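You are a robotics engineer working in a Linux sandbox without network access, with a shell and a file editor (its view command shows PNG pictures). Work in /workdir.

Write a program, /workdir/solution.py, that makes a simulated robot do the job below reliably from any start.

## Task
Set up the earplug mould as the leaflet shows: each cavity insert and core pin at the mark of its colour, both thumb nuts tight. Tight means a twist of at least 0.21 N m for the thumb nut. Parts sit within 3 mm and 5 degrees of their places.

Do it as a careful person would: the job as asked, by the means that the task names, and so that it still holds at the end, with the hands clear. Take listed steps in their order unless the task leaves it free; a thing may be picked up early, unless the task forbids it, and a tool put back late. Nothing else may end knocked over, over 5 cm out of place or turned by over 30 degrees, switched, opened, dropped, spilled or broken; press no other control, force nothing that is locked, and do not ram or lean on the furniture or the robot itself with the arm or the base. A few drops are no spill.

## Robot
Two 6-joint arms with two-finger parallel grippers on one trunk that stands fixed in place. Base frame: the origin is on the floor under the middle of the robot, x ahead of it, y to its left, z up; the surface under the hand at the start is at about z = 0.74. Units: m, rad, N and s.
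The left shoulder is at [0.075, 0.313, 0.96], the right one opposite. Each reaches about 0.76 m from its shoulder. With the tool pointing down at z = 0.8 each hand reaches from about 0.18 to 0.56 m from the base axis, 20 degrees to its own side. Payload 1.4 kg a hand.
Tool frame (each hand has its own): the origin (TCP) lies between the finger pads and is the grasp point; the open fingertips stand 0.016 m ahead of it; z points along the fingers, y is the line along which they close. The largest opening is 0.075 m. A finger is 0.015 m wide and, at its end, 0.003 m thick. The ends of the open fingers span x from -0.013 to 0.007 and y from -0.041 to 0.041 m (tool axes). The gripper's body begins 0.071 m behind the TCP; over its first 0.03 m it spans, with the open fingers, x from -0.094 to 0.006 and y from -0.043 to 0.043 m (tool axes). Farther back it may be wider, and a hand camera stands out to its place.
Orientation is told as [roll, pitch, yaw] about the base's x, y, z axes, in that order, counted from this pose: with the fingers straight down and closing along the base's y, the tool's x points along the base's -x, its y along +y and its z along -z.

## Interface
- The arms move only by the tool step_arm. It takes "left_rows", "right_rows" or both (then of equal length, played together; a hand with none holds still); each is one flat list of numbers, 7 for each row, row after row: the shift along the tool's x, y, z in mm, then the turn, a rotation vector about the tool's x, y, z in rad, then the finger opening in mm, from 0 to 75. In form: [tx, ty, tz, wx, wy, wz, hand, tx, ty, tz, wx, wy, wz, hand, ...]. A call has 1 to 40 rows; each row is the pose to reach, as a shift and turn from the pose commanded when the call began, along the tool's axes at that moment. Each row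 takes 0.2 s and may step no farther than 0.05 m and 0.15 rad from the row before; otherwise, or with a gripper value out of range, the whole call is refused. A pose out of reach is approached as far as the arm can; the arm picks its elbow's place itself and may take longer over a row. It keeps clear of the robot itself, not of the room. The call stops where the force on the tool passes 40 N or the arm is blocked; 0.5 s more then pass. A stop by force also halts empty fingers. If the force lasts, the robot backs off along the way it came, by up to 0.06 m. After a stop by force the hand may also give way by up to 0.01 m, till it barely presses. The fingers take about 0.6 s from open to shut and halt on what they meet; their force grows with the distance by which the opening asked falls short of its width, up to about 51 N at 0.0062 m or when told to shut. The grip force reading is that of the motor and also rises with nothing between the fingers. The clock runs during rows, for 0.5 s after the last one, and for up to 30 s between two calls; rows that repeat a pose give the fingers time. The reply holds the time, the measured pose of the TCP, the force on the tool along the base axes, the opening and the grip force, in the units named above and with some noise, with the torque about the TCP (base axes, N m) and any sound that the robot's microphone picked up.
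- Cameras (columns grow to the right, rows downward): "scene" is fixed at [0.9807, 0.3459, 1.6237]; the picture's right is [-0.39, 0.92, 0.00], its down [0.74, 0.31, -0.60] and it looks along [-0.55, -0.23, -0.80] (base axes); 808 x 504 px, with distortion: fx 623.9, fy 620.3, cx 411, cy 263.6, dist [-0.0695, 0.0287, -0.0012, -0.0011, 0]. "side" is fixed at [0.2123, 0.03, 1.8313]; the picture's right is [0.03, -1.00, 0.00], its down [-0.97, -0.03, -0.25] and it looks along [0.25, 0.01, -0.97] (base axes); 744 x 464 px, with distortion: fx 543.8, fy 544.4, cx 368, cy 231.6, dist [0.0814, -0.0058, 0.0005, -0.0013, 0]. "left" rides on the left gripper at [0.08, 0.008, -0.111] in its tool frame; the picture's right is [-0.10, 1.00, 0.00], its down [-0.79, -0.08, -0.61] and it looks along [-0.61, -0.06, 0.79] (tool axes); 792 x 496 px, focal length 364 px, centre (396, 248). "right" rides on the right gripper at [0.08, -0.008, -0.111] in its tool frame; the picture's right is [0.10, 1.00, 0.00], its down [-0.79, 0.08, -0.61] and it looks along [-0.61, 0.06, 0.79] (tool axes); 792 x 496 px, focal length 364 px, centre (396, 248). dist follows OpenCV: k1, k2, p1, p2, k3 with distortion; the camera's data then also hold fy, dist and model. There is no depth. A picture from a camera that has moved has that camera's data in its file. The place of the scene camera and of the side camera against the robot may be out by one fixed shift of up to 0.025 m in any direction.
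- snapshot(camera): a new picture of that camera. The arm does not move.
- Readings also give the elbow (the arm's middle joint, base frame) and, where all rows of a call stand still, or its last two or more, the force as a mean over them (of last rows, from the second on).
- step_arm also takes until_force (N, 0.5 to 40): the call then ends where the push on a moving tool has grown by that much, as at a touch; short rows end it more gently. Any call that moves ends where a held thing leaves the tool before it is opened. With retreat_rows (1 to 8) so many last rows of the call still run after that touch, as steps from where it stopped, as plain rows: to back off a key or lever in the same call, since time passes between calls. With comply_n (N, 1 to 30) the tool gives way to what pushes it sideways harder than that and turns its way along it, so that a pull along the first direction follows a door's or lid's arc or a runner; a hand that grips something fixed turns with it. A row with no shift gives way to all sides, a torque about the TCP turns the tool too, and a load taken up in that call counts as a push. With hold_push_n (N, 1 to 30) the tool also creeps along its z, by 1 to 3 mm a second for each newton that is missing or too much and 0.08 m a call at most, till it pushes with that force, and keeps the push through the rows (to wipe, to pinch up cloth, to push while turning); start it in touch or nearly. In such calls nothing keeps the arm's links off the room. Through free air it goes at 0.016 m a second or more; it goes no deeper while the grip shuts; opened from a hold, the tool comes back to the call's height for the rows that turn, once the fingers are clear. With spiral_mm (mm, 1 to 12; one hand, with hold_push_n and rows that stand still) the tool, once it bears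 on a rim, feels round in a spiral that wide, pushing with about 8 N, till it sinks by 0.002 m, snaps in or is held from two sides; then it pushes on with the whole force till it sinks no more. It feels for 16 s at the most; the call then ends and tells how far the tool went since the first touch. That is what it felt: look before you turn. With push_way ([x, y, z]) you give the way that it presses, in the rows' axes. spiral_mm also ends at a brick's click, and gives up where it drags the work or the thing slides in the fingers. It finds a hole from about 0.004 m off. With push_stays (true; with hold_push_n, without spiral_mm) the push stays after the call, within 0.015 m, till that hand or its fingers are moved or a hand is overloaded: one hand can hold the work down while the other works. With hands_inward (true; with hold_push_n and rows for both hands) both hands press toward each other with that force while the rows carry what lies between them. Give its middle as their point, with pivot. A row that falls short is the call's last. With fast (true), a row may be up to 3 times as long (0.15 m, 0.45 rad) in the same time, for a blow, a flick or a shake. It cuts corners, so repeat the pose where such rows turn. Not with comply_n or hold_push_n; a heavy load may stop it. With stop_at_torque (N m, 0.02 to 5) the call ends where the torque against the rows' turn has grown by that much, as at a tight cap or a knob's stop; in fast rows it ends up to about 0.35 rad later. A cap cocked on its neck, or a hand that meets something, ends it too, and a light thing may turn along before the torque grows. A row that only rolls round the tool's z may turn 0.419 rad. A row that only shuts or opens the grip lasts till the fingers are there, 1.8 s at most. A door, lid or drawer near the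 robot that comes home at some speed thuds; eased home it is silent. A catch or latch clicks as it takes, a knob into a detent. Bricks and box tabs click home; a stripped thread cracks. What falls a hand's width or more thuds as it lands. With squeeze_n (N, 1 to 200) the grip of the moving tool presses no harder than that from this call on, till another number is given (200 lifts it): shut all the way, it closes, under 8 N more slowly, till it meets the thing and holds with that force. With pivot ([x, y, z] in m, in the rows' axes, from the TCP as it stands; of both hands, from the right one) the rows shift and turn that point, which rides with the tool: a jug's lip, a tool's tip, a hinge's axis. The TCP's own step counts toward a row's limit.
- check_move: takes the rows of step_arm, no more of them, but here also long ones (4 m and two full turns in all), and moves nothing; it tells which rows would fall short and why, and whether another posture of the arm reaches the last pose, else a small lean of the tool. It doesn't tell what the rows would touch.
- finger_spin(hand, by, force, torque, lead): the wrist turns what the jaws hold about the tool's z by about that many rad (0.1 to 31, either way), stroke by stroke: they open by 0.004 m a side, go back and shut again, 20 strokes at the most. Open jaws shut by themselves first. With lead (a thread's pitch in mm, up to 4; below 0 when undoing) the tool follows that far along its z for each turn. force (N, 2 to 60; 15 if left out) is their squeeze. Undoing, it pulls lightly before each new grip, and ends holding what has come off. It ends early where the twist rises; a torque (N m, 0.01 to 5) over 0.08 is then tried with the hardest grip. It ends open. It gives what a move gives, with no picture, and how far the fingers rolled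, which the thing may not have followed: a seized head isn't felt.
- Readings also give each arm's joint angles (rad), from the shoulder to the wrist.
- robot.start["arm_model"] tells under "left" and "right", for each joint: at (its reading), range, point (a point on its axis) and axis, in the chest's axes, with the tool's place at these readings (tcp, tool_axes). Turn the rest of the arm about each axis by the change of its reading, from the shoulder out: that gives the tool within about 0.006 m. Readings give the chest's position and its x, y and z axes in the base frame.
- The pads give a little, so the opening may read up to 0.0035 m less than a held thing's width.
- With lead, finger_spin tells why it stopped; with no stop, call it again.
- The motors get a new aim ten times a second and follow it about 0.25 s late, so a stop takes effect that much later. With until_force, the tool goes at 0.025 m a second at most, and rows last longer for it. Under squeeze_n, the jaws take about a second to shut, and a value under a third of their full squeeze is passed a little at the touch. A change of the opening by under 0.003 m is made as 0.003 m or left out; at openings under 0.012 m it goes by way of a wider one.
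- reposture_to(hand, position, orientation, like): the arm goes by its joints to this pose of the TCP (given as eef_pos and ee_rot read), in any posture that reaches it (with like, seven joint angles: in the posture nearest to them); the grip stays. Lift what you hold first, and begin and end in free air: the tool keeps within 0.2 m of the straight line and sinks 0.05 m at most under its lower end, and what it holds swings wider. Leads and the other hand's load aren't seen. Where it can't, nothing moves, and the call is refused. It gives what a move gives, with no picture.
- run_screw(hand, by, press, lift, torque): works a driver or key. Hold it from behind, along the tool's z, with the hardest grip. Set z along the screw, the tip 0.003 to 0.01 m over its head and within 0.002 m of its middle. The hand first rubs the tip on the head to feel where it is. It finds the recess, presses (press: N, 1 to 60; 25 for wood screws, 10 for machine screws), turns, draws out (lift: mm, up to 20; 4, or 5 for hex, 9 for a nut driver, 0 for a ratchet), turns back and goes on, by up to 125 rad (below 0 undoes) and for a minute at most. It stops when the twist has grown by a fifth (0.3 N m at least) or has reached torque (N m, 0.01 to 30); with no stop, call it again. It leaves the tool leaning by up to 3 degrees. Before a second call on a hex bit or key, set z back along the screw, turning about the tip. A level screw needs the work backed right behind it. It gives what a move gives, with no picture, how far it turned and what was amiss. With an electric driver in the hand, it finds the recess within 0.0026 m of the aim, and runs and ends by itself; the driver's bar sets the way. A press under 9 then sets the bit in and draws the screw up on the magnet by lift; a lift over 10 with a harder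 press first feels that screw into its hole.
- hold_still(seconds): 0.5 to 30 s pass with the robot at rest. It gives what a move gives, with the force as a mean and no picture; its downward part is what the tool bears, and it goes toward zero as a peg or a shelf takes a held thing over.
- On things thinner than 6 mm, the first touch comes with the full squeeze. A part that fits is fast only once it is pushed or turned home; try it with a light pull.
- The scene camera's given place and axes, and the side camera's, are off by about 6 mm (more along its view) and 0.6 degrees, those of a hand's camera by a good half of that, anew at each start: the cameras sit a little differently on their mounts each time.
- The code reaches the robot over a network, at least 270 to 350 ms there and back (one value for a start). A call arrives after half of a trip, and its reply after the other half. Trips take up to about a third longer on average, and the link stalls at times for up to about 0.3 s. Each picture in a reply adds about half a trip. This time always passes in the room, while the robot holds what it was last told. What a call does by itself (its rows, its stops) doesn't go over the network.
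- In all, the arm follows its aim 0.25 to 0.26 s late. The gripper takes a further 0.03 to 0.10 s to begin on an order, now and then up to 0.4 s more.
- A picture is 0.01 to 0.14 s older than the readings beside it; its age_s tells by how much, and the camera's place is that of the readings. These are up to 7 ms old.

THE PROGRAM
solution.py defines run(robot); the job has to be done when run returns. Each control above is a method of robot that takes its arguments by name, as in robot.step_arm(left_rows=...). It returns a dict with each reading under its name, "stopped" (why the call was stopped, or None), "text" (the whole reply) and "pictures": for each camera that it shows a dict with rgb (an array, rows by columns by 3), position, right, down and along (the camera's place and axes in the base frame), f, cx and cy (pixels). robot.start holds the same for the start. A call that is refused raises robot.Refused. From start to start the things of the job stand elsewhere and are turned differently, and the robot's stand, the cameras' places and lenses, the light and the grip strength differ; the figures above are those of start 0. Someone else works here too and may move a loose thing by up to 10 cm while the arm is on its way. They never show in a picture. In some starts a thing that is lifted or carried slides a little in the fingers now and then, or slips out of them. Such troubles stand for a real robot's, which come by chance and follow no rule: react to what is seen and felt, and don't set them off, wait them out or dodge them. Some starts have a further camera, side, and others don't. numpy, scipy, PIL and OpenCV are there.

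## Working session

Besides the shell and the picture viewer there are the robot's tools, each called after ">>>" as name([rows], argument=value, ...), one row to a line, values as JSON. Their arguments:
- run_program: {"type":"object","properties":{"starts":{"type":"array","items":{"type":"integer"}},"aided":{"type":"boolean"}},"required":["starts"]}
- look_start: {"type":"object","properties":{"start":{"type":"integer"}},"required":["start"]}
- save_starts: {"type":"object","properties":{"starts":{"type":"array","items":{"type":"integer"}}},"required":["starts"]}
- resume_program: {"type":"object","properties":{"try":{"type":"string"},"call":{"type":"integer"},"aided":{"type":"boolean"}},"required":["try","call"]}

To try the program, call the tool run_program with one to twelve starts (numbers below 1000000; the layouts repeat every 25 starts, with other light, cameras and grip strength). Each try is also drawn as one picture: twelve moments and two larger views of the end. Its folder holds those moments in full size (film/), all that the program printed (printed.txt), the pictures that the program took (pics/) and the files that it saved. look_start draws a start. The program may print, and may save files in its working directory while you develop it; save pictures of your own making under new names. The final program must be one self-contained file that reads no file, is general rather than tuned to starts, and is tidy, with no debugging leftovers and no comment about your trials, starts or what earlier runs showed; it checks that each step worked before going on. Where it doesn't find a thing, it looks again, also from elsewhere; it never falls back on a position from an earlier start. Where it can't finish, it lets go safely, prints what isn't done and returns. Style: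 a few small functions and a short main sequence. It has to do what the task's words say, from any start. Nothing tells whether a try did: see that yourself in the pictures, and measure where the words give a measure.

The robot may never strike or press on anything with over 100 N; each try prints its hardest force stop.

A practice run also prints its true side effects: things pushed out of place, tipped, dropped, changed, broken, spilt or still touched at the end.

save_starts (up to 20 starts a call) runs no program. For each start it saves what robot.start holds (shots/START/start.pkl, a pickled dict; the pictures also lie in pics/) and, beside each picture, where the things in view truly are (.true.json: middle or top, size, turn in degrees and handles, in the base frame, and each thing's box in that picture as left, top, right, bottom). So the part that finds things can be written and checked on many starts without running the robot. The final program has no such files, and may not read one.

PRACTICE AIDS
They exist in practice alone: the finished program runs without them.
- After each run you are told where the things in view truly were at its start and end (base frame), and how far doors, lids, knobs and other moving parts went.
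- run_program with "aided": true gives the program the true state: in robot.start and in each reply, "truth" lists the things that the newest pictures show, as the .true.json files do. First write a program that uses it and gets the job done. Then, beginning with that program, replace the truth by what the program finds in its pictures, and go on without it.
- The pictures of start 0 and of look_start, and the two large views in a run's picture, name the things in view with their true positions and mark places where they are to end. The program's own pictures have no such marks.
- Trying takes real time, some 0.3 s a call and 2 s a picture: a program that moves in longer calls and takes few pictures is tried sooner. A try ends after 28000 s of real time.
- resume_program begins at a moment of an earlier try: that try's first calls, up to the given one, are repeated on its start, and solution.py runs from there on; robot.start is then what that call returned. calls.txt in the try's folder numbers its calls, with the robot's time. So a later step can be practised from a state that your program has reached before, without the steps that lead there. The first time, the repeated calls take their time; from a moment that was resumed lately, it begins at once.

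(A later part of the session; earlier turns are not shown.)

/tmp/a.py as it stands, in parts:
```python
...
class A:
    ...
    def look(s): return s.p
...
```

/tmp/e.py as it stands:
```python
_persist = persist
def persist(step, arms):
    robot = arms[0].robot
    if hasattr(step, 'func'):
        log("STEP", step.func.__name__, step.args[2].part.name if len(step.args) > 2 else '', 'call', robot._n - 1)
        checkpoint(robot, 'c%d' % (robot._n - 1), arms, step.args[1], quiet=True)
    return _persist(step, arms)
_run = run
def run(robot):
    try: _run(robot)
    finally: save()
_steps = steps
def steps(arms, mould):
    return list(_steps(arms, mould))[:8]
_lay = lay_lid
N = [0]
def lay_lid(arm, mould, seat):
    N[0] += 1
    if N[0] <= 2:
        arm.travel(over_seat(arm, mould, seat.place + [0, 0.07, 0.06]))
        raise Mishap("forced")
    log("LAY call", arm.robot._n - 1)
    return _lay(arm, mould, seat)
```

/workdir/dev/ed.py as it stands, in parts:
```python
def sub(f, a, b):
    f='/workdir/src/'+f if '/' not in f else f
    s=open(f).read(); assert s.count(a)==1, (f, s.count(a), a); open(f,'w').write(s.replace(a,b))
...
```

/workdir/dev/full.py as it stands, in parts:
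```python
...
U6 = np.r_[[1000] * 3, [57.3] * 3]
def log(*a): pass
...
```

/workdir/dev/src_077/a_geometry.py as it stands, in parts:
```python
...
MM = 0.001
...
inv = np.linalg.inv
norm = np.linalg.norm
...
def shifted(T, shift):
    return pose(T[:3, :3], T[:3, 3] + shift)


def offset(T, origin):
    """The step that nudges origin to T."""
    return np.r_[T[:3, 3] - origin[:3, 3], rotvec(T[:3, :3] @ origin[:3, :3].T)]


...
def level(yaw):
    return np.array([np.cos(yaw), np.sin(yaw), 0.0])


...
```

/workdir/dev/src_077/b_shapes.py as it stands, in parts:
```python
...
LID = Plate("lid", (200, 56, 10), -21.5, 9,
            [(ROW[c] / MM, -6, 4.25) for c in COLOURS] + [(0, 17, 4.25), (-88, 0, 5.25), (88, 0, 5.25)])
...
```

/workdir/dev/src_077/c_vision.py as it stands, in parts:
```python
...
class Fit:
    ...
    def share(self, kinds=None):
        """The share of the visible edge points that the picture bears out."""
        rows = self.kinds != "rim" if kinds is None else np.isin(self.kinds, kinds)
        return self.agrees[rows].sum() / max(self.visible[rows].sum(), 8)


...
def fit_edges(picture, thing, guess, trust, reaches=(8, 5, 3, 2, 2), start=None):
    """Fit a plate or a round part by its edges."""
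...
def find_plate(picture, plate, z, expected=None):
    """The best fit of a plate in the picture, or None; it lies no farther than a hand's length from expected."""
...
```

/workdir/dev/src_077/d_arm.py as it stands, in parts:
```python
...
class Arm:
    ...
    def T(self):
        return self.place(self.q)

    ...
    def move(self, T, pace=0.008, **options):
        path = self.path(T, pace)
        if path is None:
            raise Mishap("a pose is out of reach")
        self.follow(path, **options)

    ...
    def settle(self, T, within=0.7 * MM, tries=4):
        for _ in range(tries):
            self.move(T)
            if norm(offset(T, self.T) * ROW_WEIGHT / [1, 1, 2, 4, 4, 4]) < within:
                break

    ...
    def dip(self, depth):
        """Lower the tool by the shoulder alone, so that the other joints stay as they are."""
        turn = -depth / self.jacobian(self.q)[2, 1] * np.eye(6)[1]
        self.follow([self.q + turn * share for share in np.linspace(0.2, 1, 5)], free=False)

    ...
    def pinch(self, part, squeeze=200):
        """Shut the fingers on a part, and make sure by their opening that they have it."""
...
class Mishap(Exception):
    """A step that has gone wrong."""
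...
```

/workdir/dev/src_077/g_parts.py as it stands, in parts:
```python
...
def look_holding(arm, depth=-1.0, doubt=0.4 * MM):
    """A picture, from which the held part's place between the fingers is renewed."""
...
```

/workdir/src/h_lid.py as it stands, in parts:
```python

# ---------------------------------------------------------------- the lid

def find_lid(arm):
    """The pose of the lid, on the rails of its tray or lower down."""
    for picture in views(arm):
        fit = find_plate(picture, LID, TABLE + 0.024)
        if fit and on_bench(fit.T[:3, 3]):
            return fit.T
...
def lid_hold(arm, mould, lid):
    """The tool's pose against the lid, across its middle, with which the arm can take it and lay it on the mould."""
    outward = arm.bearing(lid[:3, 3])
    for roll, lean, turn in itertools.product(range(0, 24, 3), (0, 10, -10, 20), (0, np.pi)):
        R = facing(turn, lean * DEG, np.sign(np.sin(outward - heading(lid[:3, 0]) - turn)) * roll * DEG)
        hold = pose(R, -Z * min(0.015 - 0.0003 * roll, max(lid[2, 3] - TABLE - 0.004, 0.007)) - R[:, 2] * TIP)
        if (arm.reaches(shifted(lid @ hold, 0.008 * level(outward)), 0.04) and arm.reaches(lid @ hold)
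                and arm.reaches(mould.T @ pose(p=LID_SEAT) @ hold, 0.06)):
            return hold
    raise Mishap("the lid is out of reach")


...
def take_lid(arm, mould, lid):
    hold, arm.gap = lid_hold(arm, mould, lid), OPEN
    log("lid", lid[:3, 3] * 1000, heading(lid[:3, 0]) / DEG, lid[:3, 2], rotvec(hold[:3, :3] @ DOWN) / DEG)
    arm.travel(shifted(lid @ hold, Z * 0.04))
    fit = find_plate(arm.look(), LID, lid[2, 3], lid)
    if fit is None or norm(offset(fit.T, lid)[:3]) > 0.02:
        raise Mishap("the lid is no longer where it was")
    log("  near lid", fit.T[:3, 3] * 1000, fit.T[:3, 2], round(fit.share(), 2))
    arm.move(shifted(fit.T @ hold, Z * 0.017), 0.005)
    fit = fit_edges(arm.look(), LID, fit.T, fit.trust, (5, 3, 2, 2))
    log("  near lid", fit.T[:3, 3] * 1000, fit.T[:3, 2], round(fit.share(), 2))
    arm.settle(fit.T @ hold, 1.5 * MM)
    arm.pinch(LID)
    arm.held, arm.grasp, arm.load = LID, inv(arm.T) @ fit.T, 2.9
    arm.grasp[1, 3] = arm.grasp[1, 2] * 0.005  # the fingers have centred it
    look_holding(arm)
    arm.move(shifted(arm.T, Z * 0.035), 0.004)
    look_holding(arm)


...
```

```bash
cd /workdir; cat > /tmp/ed2.py <<'EOF'
exec(open('/workdir/dev/ed.py').read())
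sub('h_lid.py', """# ---------------------------------------------------------------- the lid

""", """# ---------------------------------------------------------------- the lid

# The reach to spare and the hand's roll in degrees, best first: a straight arm is unsteady, a rolled grip shallow.
LID_REACHES = [(0.016, roll) for roll in (0, 3, 6, 9, 12)] + [(0.008, roll) for roll in (9, 12, 15, 18)]


""")
sub('h_lid.py', """    for roll, lean, turn in itertools.product(range(0, 24, 3), (0, 10, -10, 20), (0, np.pi)):""",
"""    for (spare, roll), lean, turn in itertools.product(LID_REACHES, (0, 10, -10, 20), (0, np.pi)):""")
sub('h_lid.py', "0.015 - 0.0003 * roll", "0.015 - 0.00015 * roll")
sub('h_lid.py', "0.008 * level(outward)", "spare * level(outward)")
s=open('/workdir/src/h_lid.py').read()
a=s.index("    fit = find_plate(arm.look(), LID, lid[2, 3], lid)"); b=s.index("    look_holding(arm)\n    arm.move(shifted(arm.T, Z * 0.035)")
s=s[:a]+'''    for height in (0.017, 0):
        fit = find_plate(arm.look(), LID, lid[2, 3], lid)
        if fit is None or norm(offset(fit.T, lid)[:3]) > 0.02:
            raise Mishap("the lid is no longer where it was")
        lid, tool = fit.T, shifted(fit.T @ hold, Z * height)
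        log("  near lid", fit.T[:3, 3] * 1000, fit.T[:3, 2], round(fit.share(), 2), 'elbow', arm.q[2])
        arm.settle(tool, 1.5 * MM, 1 if height else 4)
    log("  over", offset(arm.T, tool) * U6)
    arm.dip(max(arm.T[2, 3] - tool[2, 3], 0))
    log("  dipped", offset(arm.T, tool) * U6)
    if arm.T[2, 3] > tool[2, 3] + 3.5 * MM:
        raise Mishap("the fingers do not get round the lid")
    arm.pinch(LID)
    arm.held, arm.grasp, arm.load = LID, inv(arm.T) @ lid, 2.9
    arm.grasp[1, 3] = arm.grasp[1, 2] * 0.005  # the fingers have centred it
'''+s[b:]
open('/workdir/src/h_lid.py','w').write(s)
EOF
python3 /tmp/ed2.py; sed -n 1,70p src/h_lid.py
```

```text
# ---------------------------------------------------------------- the lid

# The reach to spare and the hand's roll in degrees, best first: a straight arm is unsteady, a rolled grip shallow.
LID_REACHES = [(0.016, roll) for roll in (0, 3, 6, 9, 12)] + [(0.008, roll) for roll in (9, 12, 15, 18)]


def find_lid(arm):
    """The pose of the lid, on the rails of its tray or lower down."""
    for picture in views(arm):
        fit = find_plate(picture, LID, TABLE + 0.024)
        if fit and on_bench(fit.T[:3, 3]):
            return fit.T
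    raise Mishap("the lid is not to be seen")


def lid_hold(arm, mould, lid):
    """The tool's pose against the lid, across its middle, with which the arm can take it and lay it on the mould."""
    outward = arm.bearing(lid[:3, 3])
    for (spare, roll), lean, turn in itertools.product(LID_REACHES, (0, 10, -10, 20), (0, np.pi)):
        R = facing(turn, lean * DEG, np.sign(np.sin(outward - heading(lid[:3, 0]) - turn)) * roll * DEG)
        hold = pose(R, -Z * min(0.015 - 0.00015 * roll, max(lid[2, 3] - TABLE - 0.004, 0.007)) - R[:, 2] * TIP)
        if (arm.reaches(shifted(lid @ hold, spare * level(outward)), 0.04) and arm.reaches(lid @ hold)
                and arm.reaches(mould.T @ pose(p=LID_SEAT) @ hold, 0.06)):
            return hold
    raise Mishap("the lid is out of reach")


def free_lid(arms, mould):
    """The pose of the loose lid; if it has fallen too near the bolster for a finger, the bolster is drawn aside."""
    arm = arms[0]
    for _ in range(3):
        make_way(arms, arm)
        mould.visit(arm, 0.11)
        lid = find_lid(arm)
        at = apply(inv(mould.T), lid[:3, 3])
        if abs(at[1]) < 0.04 or clearance(lid @ lid_hold(arm, mould, lid), OPEN, mould.posts()) > 2 * MM:
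            break
        stud = STUDS[int(at[0] > 0)]
        tow(arms[::-1], mould, stud, apply(mould.T, stud - Y * np.copysign(0.045, at[1]))[:2])
    return lid


def take_lid(arm, mould, lid):
    hold, arm.gap = lid_hold(arm, mould, lid), OPEN
    log("lid", lid[:3, 3] * 1000, heading(lid[:3, 0]) / DEG, lid[:3, 2], rotvec(hold[:3, :3] @ DOWN) / DEG)
    arm.travel(shifted(lid @ hold, Z * 0.04))
    for height in (0.017, 0):
        fit = find_plate(arm.look(), LID, lid[2, 3], lid)
        if fit is None or norm(offset(fit.T, lid)[:3]) > 0.02:
            raise Mishap("the lid is no longer where it was")
        lid, tool = fit.T, shifted(fit.T @ hold, Z * height)
        log("  near lid", fit.T[:3, 3] * 1000, fit.T[:3, 2], round(fit.share(), 2), 'elbow', arm.q[2])
        arm.settle(tool, 1.5 * MM, 1 if height else 4)
    log("  over", offset(arm.T, tool) * U6)
    arm.dip(max(arm.T[2, 3] - tool[2, 3], 0))
    log("  dipped", offset(arm.T, tool) * U6)
    if arm.T[2, 3] > tool[2, 3] + 3.5 * MM:
        raise Mishap("the fingers do not get round the lid")
    arm.pinch(LID)
    arm.held, arm.grasp, arm.load = LID, inv(arm.T) @ lid, 2.9
    arm.grasp[1, 3] = arm.grasp[1, 2] * 0.005  # the fingers have centred it
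    look_holding(arm)
    arm.move(shifted(arm.T, Z * 0.035), 0.004)
    look_holding(arm)


def lay_lid(arm, mould, seat):
    arm.travel(over_seat(arm, mould, seat.place + [0, 0.07, 0.06]))
```

```bash
cd /workdir; cat > /tmp/ed3.py <<'EOF'
s=open('/workdir/src/h_lid.py').read()
a=s.index("    for height in (0.017, 0):"); b=s.index("    arm.grasp[1, 3] =")
s=s[:a]+'''    fit = find_plate(arm.look(), LID, lid[2, 3], lid)
    if fit is None or norm(offset(fit.T, lid)[:3]) > 0.02:
        raise Mishap("the lid is no longer where it was")
    log("  near lid", fit.T[:3, 3] * 1000, fit.T[:3, 2], round(fit.share(), 2), 'elbow', arm.q[2])
    arm.move(shifted(fit.T @ hold, Z * 0.017), 0.005)
    lid = fit_edges(arm.look(), LID, fit.T, fit.trust).T
    log("  near lid", lid[:3, 3] * 1000, lid[:3, 2], 'elbow', arm.q[2])
    tool = lid @ hold
    arm.settle(tool, 1.5 * MM)
    log("  over", offset(arm.T, tool) * U6)
    arm.dip(max(arm.T[2, 3] - tool[2, 3], 0))
    log("  dipped", offset(arm.T, tool) * U6)
    if arm.T[2, 3] > tool[2, 3] + 3.5 * MM:
        raise Mishap("the fingers do not get round the lid")
    arm.pinch(LID)
    arm.held, arm.grasp, arm.load = LID, inv(arm.T) @ lid, 2.9
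'''+s[b:]
open('/workdir/src/h_lid.py','w').write(s)
EOF
python3 /tmp/ed3.py; cat > exp/uptolid.py <<'EOF'
_steps = steps
def steps(arms, mould):
    w = list(_steps(arms, mould))
    return w[:3] + w[7:8]
EOF
cat exp/full.py exp/uptolid.py > /tmp/e.py; dev/build.sh /tmp/e.py
```

```text
(no output)
```

>>> run_program(starts=[873,823,748,898,923,948,973,998,1023,824,814,816], aided=true)

```text
start 873: the program ran to its end; ended at 314 s after 133 calls; force stops 0; side effects: none; picture: runs/082_start873/film.png
truly, at the start (base frame, m): mould bolster middle [0.54, 0.124, 0.773], turned 7.0 degrees; cavity insert middle [0.502, 0.281, 0.758], turned -88.0 degrees; core pin middle [0.623, 0.269, 0.764], turned -88.0 degrees; cavity insert middle [0.499, 0.377, 0.758], turned -88.0 degrees; core pin middle [0.578, 0.267, 0.764], turned -88.0 degrees; cavity insert middle [0.504, 0.233, 0.758], turned -88.0 degrees; core pin middle [0.62, 0.349, 0.764], turned -88.0 degrees; cavity insert middle [0.501, 0.329, 0.758], turned -88.0 degrees; core pin middle [0.575, 0.347, 0.764], turned -88.0 degrees; mould lid plate middle [0.617, -0.159, 0.761], turned -87.0 degrees; filling nozzle middle [0.517, -0.165, 0.76], turned -87.0 degrees; thumb nut middle [0.514, -0.105, 0.752], turned -87.0 degrees; thumb nut middle [0.528, -0.251, 0.752], turned -15.0 degrees; insert tray middle [0.557, 0.307, 0.754], turned -88.0 degrees; plate tray middle [0.567, -0.162, 0.748], turned -87.0 degrees
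truly, at the end (base frame, m): mould bolster middle [0.31, -0.053, 0.773], turned 95.0 degrees; cavity insert middle [0.502, 0.281, 0.758], turned -88.0 degrees; core pin middle [0.623, 0.269, 0.764], turned -88.0 degrees; cavity insert middle [0.499, 0.377, 0.758], turned -88.0 degrees; core pin middle [0.578, 0.267, 0.764], turned -88.0 degrees; cavity insert middle [0.504, 0.233, 0.758], turned -88.0 degrees; core pin middle [0.62, 0.349, 0.764], turned -88.0 degrees; cavity insert middle [0.501, 0.329, 0.758], turned -88.0 degrees; core pin middle [0.575, 0.347, 0.764], turned -88.0 degrees; mould lid plate middle [0.306, -0.054, 0.787], turned 95.0 degrees; filling nozzle middle [0.517, -0.165, 0.76], turned -87.0 degrees; thumb nut middle [0.514, -0.105, 0.752], turned -87.0 degrees; thumb nut middle [0.528, -0.251, 0.752], turned -15.0 degrees; insert tray middle [0.557, 0.307, 0.754], turned -88.0 degrees; plate tray middle [0.567, -0.162, 0.748], turned -87.0 degrees
the mould is set up

start 823: the program ran to its end; ended at 333 s after 140 calls; force stops 0; side effects: none; picture: runs/082_start823/film.png
truly, at the start (base frame, m): mould bolster middle [0.54, 0.124, 0.773], turned 7.0 degrees; cavity insert middle [0.502, 0.281, 0.758], turned -88.0 degrees; core pin middle [0.623, 0.269, 0.764], turned -88.0 degrees; cavity insert middle [0.499, 0.377, 0.758], turned -88.0 degrees; core pin middle [0.578, 0.267, 0.764], turned -88.0 degrees; cavity insert middle [0.504, 0.233, 0.758], turned -88.0 degrees; core pin middle [0.62, 0.349, 0.764], turned -88.0 degrees; cavity insert middle [0.501, 0.329, 0.758], turned -88.0 degrees; core pin middle [0.575, 0.347, 0.764], turned -88.0 degrees; mould lid plate middle [0.617, -0.159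, 0.761], turned -87.0 degrees; filling nozzle middle [0.517, -0.165, 0.76], turned -87.0 degrees; thumb nut middle [0.514, -0.105, 0.752], turned -87.0 degrees; thumb nut middle [0.528, -0.251, 0.752], turned -15.0 degrees; insert tray middle [0.557, 0.307, 0.754], turned -88.0 degrees
truly, at the end (base frame, m): mould bolster middle [0.307, -0.052, 0.773], turned 97.0 degrees; cavity insert middle [0.502, 0.281, 0.758], turned -88.0 degrees; core pin middle [0.623, 0.269, 0.764], turned -88.0 degrees; cavity insert middle [0.499, 0.377, 0.758], turned -88.0 degrees; core pin middle [0.578, 0.267, 0.764], turned -88.0 degrees; cavity insert middle [0.504, 0.233, 0.758], turned -88.0 degrees; core pin middle [0.62, 0.349, 0.764], turned -88.0 degrees; cavity insert middle [0.501, 0.329, 0.758], turned -88.0 degrees; core pin middle [0.575, 0.347, 0.764], turned -88.0 degrees; mould lid plate middle [0.302, -0.052, 0.787], turned 97.0 degrees; filling nozzle middle [0.517, -0.165, 0.76], turned -87.0 degrees; thumb nut middle [0.514, -0.105, 0.752], turned -87.0 degrees; thumb nut middle [0.528, -0.251, 0.752], turned -15.0 degrees; insert tray middle [0.557, 0.307, 0.754], turned -88.0 degrees; plate tray middle [0.567, -0.162, 0.748], turned -87.0 degrees
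the mould is set up

start 748: the program ran to its end; ended at 329 s after 141 calls; force stops 0; side effects: none; picture: runs/082_start748/film.png
truly, at the start (base frame, m): mould bolster middle [0.54, 0.124, 0.773], turned 7.0 degrees; cavity insert middle [0.502, 0.281, 0.758], turned -88.0 degrees; core pin middle [0.623, 0.269, 0.764], turned -88.0 degrees; cavity insert middle [0.499, 0.377, 0.758], turned -88.0 degrees; core pin middle [0.578, 0.267, 0.764], turned -88.0 degrees; cavity insert middle [0.504, 0.233, 0.758], turned -88.0 degrees; core pin middle [0.62, 0.349, 0.764], turned -88.0 degrees; cavity insert middle [0.501, 0.329, 0.758], turned -88.0 degrees; core pin middle [0.575, 0.347, 0.764], turned -88.0 degrees; mould lid plate middle [0.617, -0.159, 0.761], turned -87.0 degrees; filling nozzle middle [0.517, -0.165, 0.76], turned -87.0 degrees; thumb nut middle [0.514, -0.105, 0.752], turned -87.0 degrees; thumb nut middle [0.528, -0.251, 0.752], turned -15.0 degrees; insert tray middle [0.557, 0.307, 0.754], turned -88.0 degrees; plate tray middle [0.567, -0.162, 0.748], turned -87.0 degrees
truly, at the end (base frame, m): mould bolster middle [0.306, -0.053, 0.773], turned 97.0 degrees; cavity insert middle [0.502, 0.281, 0.758], turned -88.0 degrees; core pin middle [0.623, 0.269, 0.764], turned -88.0 degrees; cavity insert middle [0.499, 0.377, 0.758], turned -88.0 degrees; core pin middle [0.578, 0.267, 0.764], turned -88.0 degrees; cavity insert middle [0.504, 0.233, 0.758], turned -88.0 degrees; core pin middle [0.62, 0.349, 0.764], turned -88.0 degrees; cavity insert middle [0.501, 0.329, 0.758], turned -88.0 degrees; core pin middle [0.575, 0.347, 0.764], turned -88.0 degrees; mould lid plate middle [0.302, -0.054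, 0.787], turned 97.0 degrees; filling nozzle middle [0.517, -0.165, 0.76], turned -87.0 degrees; thumb nut middle [0.514, -0.105, 0.752], turned -87.0 degrees; thumb nut middle [0.528, -0.251, 0.752], turned -15.0 degrees; insert tray middle [0.557, 0.307, 0.754], turned -88.0 degrees; plate tray middle [0.567, -0.162, 0.748], turned -87.0 degrees
the mould is set up

start 898: the program ran to its end; ended at 339 s after 145 calls; force stops 0; side effects: none; picture: runs/082_start898/film.png
truly, at the start (base frame, m): mould bolster middle [0.54, 0.124, 0.773], turned 7.0 degrees; cavity insert middle [0.502, 0.281, 0.758], turned -88.0 degrees; core pin middle [0.623, 0.269, 0.764], turned -88.0 degrees; cavity insert middle [0.499, 0.377, 0.758], turned -88.0 degrees; core pin middle [0.578, 0.267, 0.764], turned -88.0 degrees; cavity insert middle [0.504, 0.233, 0.758], turned -88.0 degrees; core pin middle [0.62, 0.349, 0.764], turned -88.0 degrees; cavity insert middle [0.501, 0.329, 0.758], turned -88.0 degrees; core pin middle [0.575, 0.347, 0.764], turned -88.0 degrees; mould lid plate middle [0.617, -0.159, 0.761], turned -87.0 degrees; filling nozzle middle [0.517, -0.165, 0.76], turned -87.0 degrees; thumb nut middle [0.514, -0.105, 0.752], turned -87.0 degrees; thumb nut middle [0.528, -0.251, 0.752], turned -15.0 degrees; insert tray middle [0.557, 0.307, 0.754], turned -88.0 degrees; plate tray middle [0.567, -0.162, 0.748], turned -87.0 degrees
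truly, at the end (base frame, m): mould bolster middle [0.31, -0.049, 0.773], turned 96.0 degrees; cavity insert middle [0.502, 0.281, 0.758], turned -88.0 degrees; core pin middle [0.623, 0.269, 0.764], turned -88.0 degrees; cavity insert middle [0.499, 0.377, 0.758], turned -88.0 degrees; core pin middle [0.578, 0.267, 0.764], turned -88.0 degrees; cavity insert middle [0.504, 0.233, 0.758], turned -88.0 degrees; core pin middle [0.62, 0.349, 0.764], turned -88.0 degrees; cavity insert middle [0.501, 0.329, 0.758], turned -88.0 degrees; core pin middle [0.575, 0.347, 0.764], turned -88.0 degrees; mould lid plate middle [0.306, -0.05, 0.787], turned 96.0 degrees; filling nozzle middle [0.517, -0.165, 0.76], turned -87.0 degrees; thumb nut middle [0.514, -0.105, 0.752], turned -87.0 degrees; thumb nut middle [0.528, -0.251, 0.752], turned -15.0 degrees; insert tray middle [0.557, 0.307, 0.754], turned -88.0 degrees; plate tray middle [0.567, -0.162, 0.748], turned -87.0 degrees
the mould is set up

start 923: the program ran to its end; ended at 332 s after 144 calls; force stops 0; side effects: none; picture: runs/082_start923/film.png
truly, at the start (base frame, m): mould bolster middle [0.54, 0.124, 0.773], turned 7.0 degrees; cavity insert middle [0.502, 0.281, 0.758], turned -88.0 degrees; core pin middle [0.623, 0.269, 0.764], turned -88.0 degrees; cavity insert middle [0.499, 0.377, 0.758], turned -88.0 degrees; core pin middle [0.578, 0.268, 0.764], turned -88.0 degrees; cavity insert middle [0.504, 0.233, 0.758], turned -88.0 degrees; core pin middle [0.62, 0.349, 0.764], turned -88.0 degrees; cavity insert middle [0.501, 0.329, 0.758], turned -88.0 degrees; core pin middle [0.575, 0.348, 0.764], turned -88.0 degrees; mould lid plate middle [0.617, -0.159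, 0.761], turned -87.0 degrees; filling nozzle middle [0.517, -0.164, 0.76], turned -87.0 degrees; thumb nut middle [0.514, -0.105, 0.752], turned -87.0 degrees; thumb nut middle [0.528, -0.251, 0.752], turned -15.0 degrees; plate tray middle [0.567, -0.162, 0.748], turned -87.0 degrees; insert tray middle [0.556, 0.307, 0.754], turned -88.0 degrees
truly, at the end (base frame, m): mould bolster middle [0.309, -0.052, 0.773], turned 95.0 degrees; cavity insert middle [0.502, 0.281, 0.758], turned -88.0 degrees; core pin middle [0.623, 0.269, 0.764], turned -88.0 degrees; cavity insert middle [0.499, 0.377, 0.758], turned -88.0 degrees; core pin middle [0.578, 0.268, 0.764], turned -88.0 degrees; cavity insert middle [0.504, 0.233, 0.758], turned -88.0 degrees; core pin middle [0.62, 0.349, 0.764], turned -88.0 degrees; cavity insert middle [0.501, 0.329, 0.758], turned -88.0 degrees; core pin middle [0.575, 0.348, 0.764], turned -88.0 degrees; mould lid plate middle [0.304, -0.053, 0.787], turned 95.0 degrees; filling nozzle middle [0.517, -0.164, 0.76], turned -87.0 degrees; thumb nut middle [0.514, -0.105, 0.752], turned -87.0 degrees; thumb nut middle [0.528, -0.251, 0.752], turned -15.0 degrees; insert tray middle [0.556, 0.307, 0.754], turned -88.0 degrees; plate tray middle [0.567, -0.162, 0.748], turned -87.0 degrees
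the mould is set up

start 948: the program ran to its end; ended at 318 s after 136 calls; force stops 0; side effects: none; picture: runs/082_start948/film.png
truly, at the start (base frame, m): mould bolster middle [0.54, 0.124, 0.773], turned 7.0 degrees; cavity insert middle [0.502, 0.281, 0.758], turned -88.0 degrees; core pin middle [0.623, 0.269, 0.764], turned -88.0 degrees; cavity insert middle [0.499, 0.377, 0.758], turned -88.0 degrees; core pin middle [0.578, 0.268, 0.764], turned -88.0 degrees; cavity insert middle [0.504, 0.233, 0.758], turned -88.0 degrees; core pin middle [0.62, 0.349, 0.764], turned -88.0 degrees; cavity insert middle [0.501, 0.329, 0.758], turned -88.0 degrees; core pin middle [0.575, 0.348, 0.764], turned -88.0 degrees; mould lid plate middle [0.617, -0.159, 0.761], turned -87.0 degrees; filling nozzle middle [0.517, -0.164, 0.76], turned -87.0 degrees; thumb nut middle [0.514, -0.105, 0.752], turned -87.0 degrees; thumb nut middle [0.528, -0.251, 0.752], turned -15.0 degrees; plate tray middle [0.567, -0.162, 0.748], turned -87.0 degrees; insert tray middle [0.556, 0.307, 0.754], turned -88.0 degrees
truly, at the end (base frame, m): mould bolster middle [0.308, -0.052, 0.773], turned 97.0 degrees; cavity insert middle [0.502, 0.281, 0.758], turned -88.0 degrees; core pin middle [0.623, 0.269, 0.764], turned -88.0 degrees; cavity insert middle [0.499, 0.377, 0.758], turned -88.0 degrees; core pin middle [0.578, 0.268, 0.764], turned -88.0 degrees; cavity insert middle [0.504, 0.233, 0.758], turned -88.0 degrees; core pin middle [0.62, 0.349, 0.764], turned -88.0 degrees; cavity insert middle [0.501, 0.329, 0.758], turned -88.0 degrees; core pin middle [0.575, 0.348, 0.764], turned -88.0 degrees; mould lid plate middle [0.305, -0.053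, 0.787], turned 97.0 degrees; filling nozzle middle [0.517, -0.164, 0.76], turned -87.0 degrees; thumb nut middle [0.514, -0.105, 0.752], turned -87.0 degrees; thumb nut middle [0.528, -0.251, 0.752], turned -15.0 degrees; insert tray middle [0.556, 0.307, 0.754], turned -88.0 degrees; plate tray middle [0.567, -0.162, 0.748], turned -87.0 degrees
the mould is set up

start 973: the program ran to its end; ended at 326 s after 137 calls; force stops 0; side effects: none; picture: runs/082_start973/film.png
truly, at the start (base frame, m): mould bolster middle [0.54, 0.124, 0.773], turned 7.0 degrees; cavity insert middle [0.502, 0.281, 0.758], turned -88.0 degrees; core pin middle [0.623, 0.269, 0.764], turned -88.0 degrees; cavity insert middle [0.499, 0.377, 0.758], turned -88.0 degrees; core pin middle [0.578, 0.267, 0.764], turned -88.0 degrees; cavity insert middle [0.504, 0.233, 0.758], turned -88.0 degrees; core pin middle [0.62, 0.349, 0.764], turned -88.0 degrees; cavity insert middle [0.501, 0.329, 0.758], turned -88.0 degrees; core pin middle [0.575, 0.347, 0.764], turned -88.0 degrees; mould lid plate middle [0.617, -0.159, 0.761], turned -87.0 degrees; filling nozzle middle [0.517, -0.165, 0.76], turned -87.0 degrees; thumb nut middle [0.514, -0.105, 0.752], turned -87.0 degrees; thumb nut middle [0.528, -0.251, 0.752], turned -15.0 degrees; insert tray middle [0.557, 0.307, 0.754], turned -88.0 degrees; plate tray middle [0.567, -0.162, 0.748], turned -87.0 degrees
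truly, at the end (base frame, m): mould bolster middle [0.308, -0.06, 0.773], turned 95.0 degrees; cavity insert middle [0.502, 0.281, 0.758], turned -88.0 degrees; core pin middle [0.623, 0.269, 0.764], turned -88.0 degrees; cavity insert middle [0.499, 0.377, 0.758], turned -88.0 degrees; core pin middle [0.578, 0.267, 0.764], turned -88.0 degrees; cavity insert middle [0.504, 0.233, 0.758], turned -88.0 degrees; core pin middle [0.62, 0.349, 0.764], turned -88.0 degrees; cavity insert middle [0.501, 0.329, 0.758], turned -88.0 degrees; core pin middle [0.575, 0.347, 0.764], turned -88.0 degrees; mould lid plate middle [0.304, -0.061, 0.787], turned 95.0 degrees; filling nozzle middle [0.517, -0.165, 0.76], turned -87.0 degrees; thumb nut middle [0.514, -0.105, 0.752], turned -87.0 degrees; thumb nut middle [0.528, -0.251, 0.752], turned -15.0 degrees; insert tray middle [0.557, 0.307, 0.754], turned -88.0 degrees; plate tray middle [0.567, -0.162, 0.748], turned -87.0 degrees
the mould is set up

start 998: the program ran to its end; ended at 338 s after 146 calls; force stops 0; side effects: none; picture: runs/082_start998/film.png
truly, at the start (base frame, m): mould bolster middle [0.54, 0.124, 0.773], turned 7.0 degrees; cavity insert middle [0.502, 0.281, 0.758], turned -88.0 degrees; core pin middle [0.623, 0.269, 0.764], turned -88.0 degrees; cavity insert middle [0.499, 0.377, 0.758], turned -88.0 degrees; core pin middle [0.578, 0.267, 0.764], turned -88.0 degrees; cavity insert middle [0.504, 0.233, 0.758], turned -88.0 degrees; core pin middle [0.62, 0.349, 0.764], turned -88.0 degrees; cavity insert middle [0.501, 0.329, 0.758], turned -88.0 degrees; core pin middle [0.575, 0.347, 0.764], turned -88.0 degrees; mould lid plate middle [0.617, -0.159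, 0.761], turned -87.0 degrees; filling nozzle middle [0.517, -0.165, 0.76], turned -87.0 degrees; thumb nut middle [0.514, -0.105, 0.752], turned -87.0 degrees; thumb nut middle [0.528, -0.251, 0.752], turned -15.0 degrees; insert tray middle [0.557, 0.307, 0.754], turned -88.0 degrees
truly, at the end (base frame, m): mould bolster middle [0.309, -0.057, 0.773], turned 95.0 degrees; cavity insert middle [0.502, 0.281, 0.758], turned -88.0 degrees; core pin middle [0.623, 0.269, 0.764], turned -88.0 degrees; cavity insert middle [0.499, 0.377, 0.758], turned -88.0 degrees; core pin middle [0.578, 0.267, 0.764], turned -88.0 degrees; cavity insert middle [0.504, 0.233, 0.758], turned -88.0 degrees; core pin middle [0.62, 0.349, 0.764], turned -88.0 degrees; cavity insert middle [0.501, 0.329, 0.758], turned -88.0 degrees; core pin middle [0.575, 0.347, 0.764], turned -88.0 degrees; mould lid plate middle [0.305, -0.058, 0.787], turned 95.0 degrees; filling nozzle middle [0.517, -0.165, 0.76], turned -87.0 degrees; thumb nut middle [0.514, -0.105, 0.752], turned -87.0 degrees; thumb nut middle [0.528, -0.251, 0.752], turned -15.0 degrees; insert tray middle [0.557, 0.307, 0.754], turned -88.0 degrees; plate tray middle [0.567, -0.162, 0.748], turned -87.0 degrees
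the mould is set up

start 1023: the program ran to its end; ended at 338 s after 136 calls; force stops 0; side effects: none; picture: runs/082_start1023/film.png
truly, at the start (base frame, m): mould bolster middle [0.54, 0.124, 0.773], turned 7.0 degrees; cavity insert middle [0.502, 0.281, 0.758], turned -88.0 degrees; core pin middle [0.623, 0.269, 0.764], turned -88.0 degrees; cavity insert middle [0.499, 0.377, 0.758], turned -88.0 degrees; core pin middle [0.578, 0.268, 0.764], turned -88.0 degrees; cavity insert middle [0.504, 0.233, 0.758], turned -88.0 degrees; core pin middle [0.62, 0.349, 0.764], turned -88.0 degrees; cavity insert middle [0.501, 0.329, 0.758], turned -88.0 degrees; core pin middle [0.575, 0.348, 0.764], turned -88.0 degrees; mould lid plate middle [0.617, -0.159, 0.761], turned -87.0 degrees; filling nozzle middle [0.517, -0.164, 0.76], turned -87.0 degrees; thumb nut middle [0.514, -0.105, 0.752], turned -87.0 degrees; thumb nut middle [0.528, -0.251, 0.752], turned -15.0 degrees; plate tray middle [0.567, -0.162, 0.748], turned -87.0 degrees; insert tray middle [0.556, 0.307, 0.754], turned -88.0 degrees
truly, at the end (base frame, m): mould bolster middle [0.31, -0.051, 0.773], turned 95.0 degrees; cavity insert middle [0.502, 0.281, 0.758], turned -88.0 degrees; core pin middle [0.623, 0.269, 0.764], turned -88.0 degrees; cavity insert middle [0.499, 0.377, 0.758], turned -88.0 degrees; core pin middle [0.578, 0.268, 0.764], turned -88.0 degrees; cavity insert middle [0.504, 0.233, 0.758], turned -88.0 degrees; core pin middle [0.62, 0.349, 0.764], turned -88.0 degrees; cavity insert middle [0.501, 0.329, 0.758], turned -88.0 degrees; core pin middle [0.575, 0.348, 0.764], turned -88.0 degrees; mould lid plate middle [0.307, -0.052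, 0.787], turned 95.0 degrees; filling nozzle middle [0.517, -0.164, 0.76], turned -87.0 degrees; thumb nut middle [0.514, -0.105, 0.752], turned -87.0 degrees; thumb nut middle [0.528, -0.251, 0.752], turned -15.0 degrees; insert tray middle [0.556, 0.307, 0.754], turned -88.0 degrees; plate tray middle [0.567, -0.162, 0.748], turned -87.0 degrees
the mould is set up

start 824: the program ran to its end; ended at 363 s after 163 calls; force stops 0; side effects: none; picture: runs/082_start824/film.png
truly, at the start (base frame, m): mould bolster middle [0.491, 0.08, 0.773], turned -150.0 degrees; cavity insert middle [0.461, 0.297, 0.758], turned -91.0 degrees; core pin middle [0.581, 0.279, 0.764], turned -91.0 degrees; cavity insert middle [0.463, 0.393, 0.758], turned -91.0 degrees; core pin middle [0.536, 0.28, 0.764], turned -91.0 degrees; cavity insert middle [0.46, 0.249, 0.758], turned -91.0 degrees; core pin middle [0.582, 0.359, 0.764], turned -91.0 degrees; cavity insert middle [0.462, 0.345, 0.758], turned -91.0 degrees; core pin middle [0.537, 0.36, 0.764], turned -91.0 degrees; mould lid plate middle [0.564, -0.14, 0.761], turned -81.0 degrees; filling nozzle middle [0.465, -0.155, 0.76], turned -81.0 degrees; thumb nut middle [0.456, -0.095, 0.752], turned -81.0 degrees; thumb nut middle [0.487, -0.311, 0.748], turned -103.0 degrees; plate tray middle [0.514, -0.147, 0.748], turned -81.0 degrees; insert tray middle [0.516, 0.32, 0.754], turned -91.0 degrees
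truly, at the end (base frame, m): mould bolster middle [0.294, -0.048, 0.773], turned -88.0 degrees; cavity insert middle [0.461, 0.297, 0.758], turned -91.0 degrees; core pin middle [0.581, 0.279, 0.764], turned -91.0 degrees; cavity insert middle [0.463, 0.393, 0.758], turned -91.0 degrees; core pin middle [0.536, 0.28, 0.764], turned -91.0 degrees; cavity insert middle [0.46, 0.249, 0.758], turned -91.0 degrees; core pin middle [0.582, 0.359, 0.764], turned -91.0 degrees; cavity insert middle [0.462, 0.345, 0.758], turned -91.0 degrees; core pin middle [0.537, 0.36, 0.764], turned -91.0 degrees; mould lid plate middle [0.298, -0.049, 0.787], turned -88.0 degrees; filling nozzle middle [0.465, -0.155, 0.76], turned -81.0 degrees; thumb nut middle [0.456, -0.095, 0.752], turned -81.0 degrees; thumb nut middle [0.487, -0.311, 0.748], turned -103.0 degrees; insert tray middle [0.516, 0.32, 0.754], turned -91.0 degrees; plate tray middle [0.514, -0.147, 0.748], turned -81.0 degrees
trouble: the right arm stopped in row 7 (right hand): the held thing left the tool; the commanded pose is now the measured one
the mould is set up

start 814: the program ran to its end; ended at 381 s after 162 calls; force stops 0; side effects: none; picture: runs/082_start814/film.png
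truly, at the start (base frame, m): mould bolster middle [0.556, 0.039, 0.773], turned 168.0 degrees; cavity insert middle [0.449, 0.289, 0.758], turned -90.0 degrees; core pin middle [0.569, 0.272, 0.764], turned -90.0 degrees; cavity insert middle [0.45, 0.385, 0.758], turned -90.0 degrees; core pin middle [0.524, 0.272, 0.764], turned -90.0 degrees; cavity insert middle [0.449, 0.241, 0.758], turned -90.0 degrees; core pin middle [0.57, 0.352, 0.764], turned -90.0 degrees; cavity insert middle [0.449, 0.337, 0.758], turned -90.0 degrees; core pin middle [0.525, 0.352, 0.764], turned -90.0 degrees; mould lid plate middle [0.567, -0.15, 0.761], turned -89.0 degrees; filling nozzle middle [0.467, -0.153, 0.76], turned -89.0 degrees; thumb nut middle [0.465, -0.093, 0.752], turned -89.0 degrees; thumb nut middle [0.383, -0.296, 0.748], turned -172.0 degrees; plate tray middle [0.517, -0.152, 0.748], turned -89.0 degrees; insert tray middle [0.504, 0.312, 0.754], turned -90.0 degrees
truly, at the end (base frame, m): mould bolster middle [0.284, -0.059, 0.773], turned 92.0 degrees; cavity insert middle [0.449, 0.289, 0.758], turned -90.0 degrees; core pin middle [0.569, 0.272, 0.764], turned -90.0 degrees; cavity insert middle [0.45, 0.385, 0.758], turned -90.0 degrees; core pin middle [0.524, 0.272, 0.764], turned -90.0 degrees; cavity insert middle [0.449, 0.241, 0.758], turned -90.0 degrees; core pin middle [0.57, 0.352, 0.764], turned -90.0 degrees; cavity insert middle [0.449, 0.337, 0.758], turned -90.0 degrees; core pin middle [0.525, 0.352, 0.764], turned -90.0 degrees; mould lid plate middle [0.28, -0.059, 0.787], turned 92.0 degrees; filling nozzle middle [0.467, -0.153, 0.76], turned -89.0 degrees; thumb nut middle [0.465, -0.093, 0.752], turned -89.0 degrees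; thumb nut middle [0.383, -0.296, 0.748], turned -172.0 degrees; insert tray middle [0.504, 0.312, 0.754], turned -90.0 degrees; plate tray middle [0.517, -0.152, 0.748], turned -89.0 degrees
the mould is set up

start 816: the program ran to its end; ended at 338 s after 151 calls; force stops 0; side effects: none; picture: runs/082_start816/film.png
truly, at the start (base frame, m): mould bolster middle [0.547, 0.083, 0.773], turned -60.0 degrees; cavity insert middle [0.448, 0.312, 0.758], turned -93.0 degrees; core pin middle [0.567, 0.289, 0.764], turned -93.0 degrees; cavity insert middle [0.454, 0.408, 0.758], turned -93.0 degrees; core pin middle [0.522, 0.292, 0.764], turned -93.0 degrees; cavity insert middle [0.446, 0.264, 0.758], turned -93.0 degrees; core pin middle [0.572, 0.369, 0.764], turned -93.0 degrees; cavity insert middle [0.451, 0.36, 0.758], turned -93.0 degrees; core pin middle [0.527, 0.372, 0.764], turned -93.0 degrees; mould lid plate middle [0.57, -0.165, 0.761], turned -90.0 degrees; filling nozzle middle [0.47, -0.165, 0.76], turned -90.0 degrees; thumb nut middle [0.47, -0.105, 0.752], turned -90.0 degrees; thumb nut middle [0.452, -0.321, 0.748], turned -14.0 degrees; plate tray middle [0.52, -0.165, 0.748], turned -90.0 degrees; insert tray middle [0.505, 0.333, 0.754], turned -93.0 degrees
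truly, at the end (base frame, m): mould bolster middle [0.29, -0.05, 0.773], turned -82.0 degrees; cavity insert middle [0.448, 0.312, 0.758], turned -93.0 degrees; core pin middle [0.567, 0.289, 0.764], turned -93.0 degrees; cavity insert middle [0.454, 0.408, 0.758], turned -93.0 degrees; core pin middle [0.522, 0.292, 0.764], turned -93.0 degrees; cavity insert middle [0.446, 0.264, 0.758], turned -93.0 degrees; core pin middle [0.572, 0.369, 0.764], turned -93.0 degrees; cavity insert middle [0.451, 0.36, 0.758], turned -93.0 degrees; core pin middle [0.527, 0.372, 0.764], turned -93.0 degrees; mould lid plate middle [0.294, -0.05, 0.787], turned -82.0 degrees; filling nozzle middle [0.47, -0.165, 0.76], turned -90.0 degrees; thumb nut middle [0.47, -0.105, 0.752], turned -90.0 degrees; thumb nut middle [0.452, -0.321, 0.748], turned -14.0 degrees; insert tray middle [0.505, 0.333, 0.754], turned -93.0 degrees; plate tray middle [0.52, -0.165, 0.748], turned -90.0 degrees
trouble: the left arm fell short
the mould is set up
```

```bash
cd /workdir; python3 dev/final.py; cp solution.py dev/final_083.py; for d in runs/082_start*; do echo "== $d"; awk '/STEP fit_lid/{f=1} f' $d/log.txt | grep " lid \[\|over\|dipped\|TROUBLE\|STOP\|seated" | grep -v "near lid.*[0-9]\] [01]\.[0-9]* elbow" | sed 's/  */ /g; s/\(\.[0-9][0-9]\)[0-9]*/\1/g' | cut -c1-130; echo "   seeks $(awk '/STEP fit_lid/{f=1} f' $d/log.txt | grep -c ' seek') downs $(awk '/STEP fit_lid/{f=1} f' $d/log.txt | grep -c ' down ') trims $(awk '/STEP fit_lid/{f=1} f' $d/log.txt | grep -c ' trim ')"; done
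```

```text
unused local sunk depth
1706 lines
== runs/082_start1023
[30] lid [ 606.1 -164.12 765.49] -89.46 [-0. 0.04 1. ] [ 8.98 9.98 -0.79]
[31] near lid [ 608.25 -159.09 763.41] [0.01 0.01 1. ] 0.97 elbow 0.81
[32] near lid [ 607.85 -158.67 762.92] [0.01 0.01 1. ] elbow 0.74
[32] over [-1. 0.23 1.92 -0.03 0.1 0.18]
[32] dipped [-1. 0.23 1.91 -0.03 0.09 0.19]
[37] seated [1.01 1.95]
   seeks 1 downs 1 trims 1
== runs/082_start748
[29] lid [ 607.46 -163.81 764.33] -88.31 [-0.04 0.02 1. ] [9. 0. 0.]
[30] near lid [ 607.9 -159.73 763.4 ] [0.01 0.01 1. ] 0.97 elbow 0.82
[31] near lid [ 608.13 -159.17 763.14] [0.01 0.01 1. ] elbow 0.71
[31] over [ 0.89 -0.42 0.44 -0.07 -0.01 0.05]
[31] dipped [ 1.74 -0.26 1.58 -0.02 -0.25 0.04]
[36] seated [0.55 1.96]
   seeks 1 downs 3 trims 1
== runs/082_start814
[29] lid [ 582.21 -147.99 763.17] -88.70 [0.03 0. 1. ] [ 5.98 9.99 -0.52]
[30] near lid [ 582.7 -145.84 763.29] [0.01 0.01 1. ] 0.99 elbow 0.85
[31] near lid [ 582.95 -145.84 763.75] [0.01 0. 1. ] elbow 0.91
[31] over [-0.76 -0.57 -0.73 -0.12 0.26 0.01]
[31] dipped [-1.44 -0.68 -1.27 -0.12 0.29 0.01]
[37] seated [0.25 1.99]
   seeks 2 downs 12 trims 2
== runs/082_start816
[33] lid [ 571.19 -179.74 762.39] -91.27 [0.02 0.01 1. ] [ 31.16 -4.63 176.69]
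[34] near lid [ 565.7 -173.66 761.53] [-0.01 0.01 1. ] 0.96 elbow 0.81
[35] near lid [ 565.96 -173.05 763.49] [-0.01 0.01 1. ] elbow 1.00
[35] over [-3.14 -0.84 -1.83 -0.07 0.53 -0.05]
[35] dipped [-3.13 -0.84 -1.83 -0.07 0.52 -0.04]
[40] seated [0.6 1.98]
   seeks 1 downs 1 trims 1
== runs/082_start823
[29] lid [ 605.59 -163.13 766.45] -89.35 [-0.03 0.04 1. ] [9. 0. 0.]
[30] near lid [ 609.27 -159.19 764.2 ] [-0. 0. 1.] 0.98 elbow 0.79
[31] near lid [ 609.35 -158.91 763.46] [-0. 0. 1.] elbow 0.69
[31] over [-0.03 -0.67 0.99 -0.08 0.09 -0.13]
[31] dipped [ 0.49 -0.58 0.82 -0.08 0.08 -0.13]
[36] seated [0.03 1.97]
   seeks 1 downs 1 trims 1
== runs/082_start824
[31] lid [ 563.89 -149.85 765.64] -82.16 [0. 0.01 1. ] [ 31.16 -4.63 176.69]
[32] near lid [ 563.93 -149.14 766.25] [-0.01 0.01 1. ] 0.99 elbow 0.81
[33] near lid [ 564.6 -148.6 767.84] [-0.02 0. 1. ] elbow 0.88
[33] over [ 0.64 0.04 2.3 -0.03 -0.2 0.05]
[33] dipped [ 0.98 0.13 2.72 -0.01 -0.26 0.05]
[35] STOP stopped in row 7 (right hand): the held thing left the tool; the commanded pose is now the measured one 0.0 [ 0.58 -0.14
[35] TROUBLE the right arm stopped in row 7 (right hand): the held thing left the tool; the commanded pose is now the measured one
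[35] STOP lost its load 0.0 [ 0.58 -0.14 0.89] []
[38] seated [4.79 0.1 ]
[40] lid [ 576.56 -146.04 766.1 ] -84.56 [-0. 0.01 1. ] [ 31.03 -9.22 176.01]
[41] near lid [ 577.34 -146.59 766.04] [-0.01 0.01 1. ] 1.0 elbow 0.84
[42] near lid [ 577.49 -145.91 766.1 ] [-0.01 0.01 1. ] elbow 0.90
[42] over [ 0.79 -1.09 2.93 0.09 -0.33 -0.11]
[42] dipped [ 0.19 -1.25 2.12 0.06 -0.2 -0.11]
[47] seated [-0.45 1.98]
   seeks 1 downs 1 trims 1
== runs/082_start873
[29] lid [ 607.71 -159.58 764.23] -87.65 [-0.02 0.01 1. ] [ 8.98 9.98 -0.79]
[30] near lid [ 607.9 -157.72 763.72] [ 0.01 -0. 1. ] 0.99 elbow 0.82
[31] near lid [ 607.86 -157.76 763.31] [ 0.01 -0. 1. ] elbow 0.76
[31] over [-0.59 -0.2 0.22 -0.3 0.02 0.05]
[31] dipped [ 0.09 -0.12 -0.19 -0.29 -0.06 0.05]
[36] seated [-0.32 1.98]
   seeks 1 downs 1 trims 1
== runs/082_start898
[29] lid [ 606.36 -161.12 764.37] -87.85 [-0.03 0.02 1. ] [9. 0. 0.]
[30] near lid [ 607.38 -157.41 763.89] [ 0.01 -0. 1. ] 1.0 elbow 0.79
[31] near lid [ 607.65 -157.6 763.5 ] [ 0.01 -0. 1. ] elbow 0.68
[31] over [ 0.31 0.93 0.83 0.04 -0.06 0.12]
[31] dipped [-1.78 0.54 -2.51 -0.03 0.34 0.12]
[36] seated [0.06 1.98]
   seeks 1 downs 2 trims 1
== runs/082_start923
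[30] lid [ 605.17 -163.53 766.37] -88.99 [-0.03 0.04 1. ] [9. 0. 0.]
[31] near lid [ 607.79 -159.56 764.56] [0. 0.01 1. ] 0.99 elbow 0.83
[32] near lid [ 607.93 -159.39 763.02] [0. 0.01 1. ] elbow 0.71
[32] over [-0.93 0. 0.82 -0.05 0.08 0.09]
[32] dipped [ 0.68 0.3 1.79 0.01 -0.21 0.08]
[37] seated [0.74 1.98]
   seeks 1 downs 2 trims 1
== runs/082_start948
[29] lid [ 606.65 -160.96 764.78] -88.02 [-0.02 0.02 1. ] [9. 0. 0.]
[30] near lid [ 608.4 -158.19 763.97] [ 0. -0. 1.] 0.99 elbow 0.75
[31] near lid [ 608.39 -158.29 763.17] [ 0.01 -0. 1. ] elbow 0.69
[31] over [-1.13 0.21 -1.34 -0.02 0.23 0.08]
[31] dipped [ 1.46 0.69 2.13 0.07 -0.28 0.08]
[36] seated [-0.11 1.99]
   seeks 1 downs 1 trims 1
== runs/082_start973
[30] lid [ 605.09 -164.05 766.54] -88.47 [-0.02 0.03 1. ] [9. 0. 0.]
[31] near lid [ 608.01 -160.39 763.71] [0. 0.01 1. ] 0.99 elbow 0.78
[32] near lid [ 608.19 -159.87 762.89] [0. 0.01 1. ] elbow 0.68
[32] over [-0.15 1.04 -0.26 -0. 0.01 -0.03]
[32] dipped [-0.08 1.05 -0.19 -0. -0. -0.03]
[37] seated [0.25 1.99]
   seeks 1 downs 1 trims 1
== runs/082_start998
[30] lid [ 604.58 -162.31 767.14] -88.96 [-0.03 0.04 1. ] [9. 0. 0.]
[31] near lid [ 608.45 -159.08 763.83] [0.01 0. 1. ] 0.95 elbow 0.80
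[32] near lid [ 608.6 -158.87 763.43] [0.01 0. 1. ] elbow 0.68
[32] over [ 0.57 0.12 0.34 0.05 -0.03 -0.05]
[32] dipped [ 0.8 0.17 1.07 0.07 -0.17 -0.05]
[37] seated [0.41 1.97]
   seeks 1 downs 2 trims 1
```

```bash
cd /workdir; cat > /tmp/ed4.py <<'EOF'
exec(open('/workdir/dev/ed.py').read())
sub('h_lid.py', """    arm.dip(max(arm.T[2, 3] - tool[2, 3], 0))
""", """    if arm.T[2, 3] > tool[2, 3] + 2 * MM:
        arm.dip(arm.T[2, 3] - tool[2, 3] + MM)
""")
sub('h_lid.py', "tool[2, 3] + 3.5 * MM", "tool[2, 3] + 4.5 * MM")
EOF
python3 /tmp/ed4.py; python3 dev/final.py; cp solution.py dev/final_083.py; rm -rf dev/src_083; cp -r src dev/src_083; diff dev/final_077.py solution.py
```

```text
unused local sunk depth
1707 lines
1481a1482,1485
> # The reach to spare and the hand's roll in degrees, best first: a straight arm is unsteady, a rolled grip shallow.
> LID_REACHES = [(0.016, roll) for roll in (0, 3, 6, 9, 12)] + [(0.008, roll) for roll in (9, 12, 15, 18)]
> 
> 
1494c1498
<     for roll, lean, turn in itertools.product(range(0, 24, 3), (0, 10, -10, 20), (0, np.pi)):
---
>     for (spare, roll), lean, turn in itertools.product(LID_REACHES, (0, 10, -10, 20), (0, np.pi)):
1496,1497c1500,1501
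<         hold = pose(R, -Z * min(0.015 - 0.0003 * roll, max(lid[2, 3] - TABLE - 0.004, 0.007)) - R[:, 2] * TIP)
<         if (arm.reaches(shifted(lid @ hold, 0.008 * level(outward)), 0.04) and arm.reaches(lid @ hold)
---
>         hold = pose(R, -Z * min(0.015 - 0.00015 * roll, max(lid[2, 3] - TABLE - 0.004, 0.007)) - R[:, 2] * TIP)
>         if (arm.reaches(shifted(lid @ hold, spare * level(outward)), 0.04) and arm.reaches(lid @ hold)
1525,1526c1529,1535
<     fit = fit_edges(arm.look(), LID, fit.T, fit.trust, (5, 3, 2, 2))
<     arm.settle(fit.T @ hold, 1.5 * MM)
---
>     lid = fit_edges(arm.look(), LID, fit.T, fit.trust).T
>     tool = lid @ hold
>     arm.settle(tool, 1.5 * MM)
>     if arm.T[2, 3] > tool[2, 3] + 2 * MM:
>         arm.dip(arm.T[2, 3] - tool[2, 3] + MM)
>     if arm.T[2, 3] > tool[2, 3] + 4.5 * MM:
>         raise Mishap("the fingers do not get round the lid")
1528c1537,1538
<     arm.held, arm.grasp, arm.load = LID, inv(arm.T) @ fit.T, 2.9
---
>     arm.held, arm.grasp, arm.load = LID, inv(arm.T) @ lid, 2.9
>     arm.grasp[1, 3] = arm.grasp[1, 2] * 0.005  # the fingers have centred it
1553a1564,1565
>     if arm.held and seat.tries % 2:
>         put_down(arm, mould)
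```

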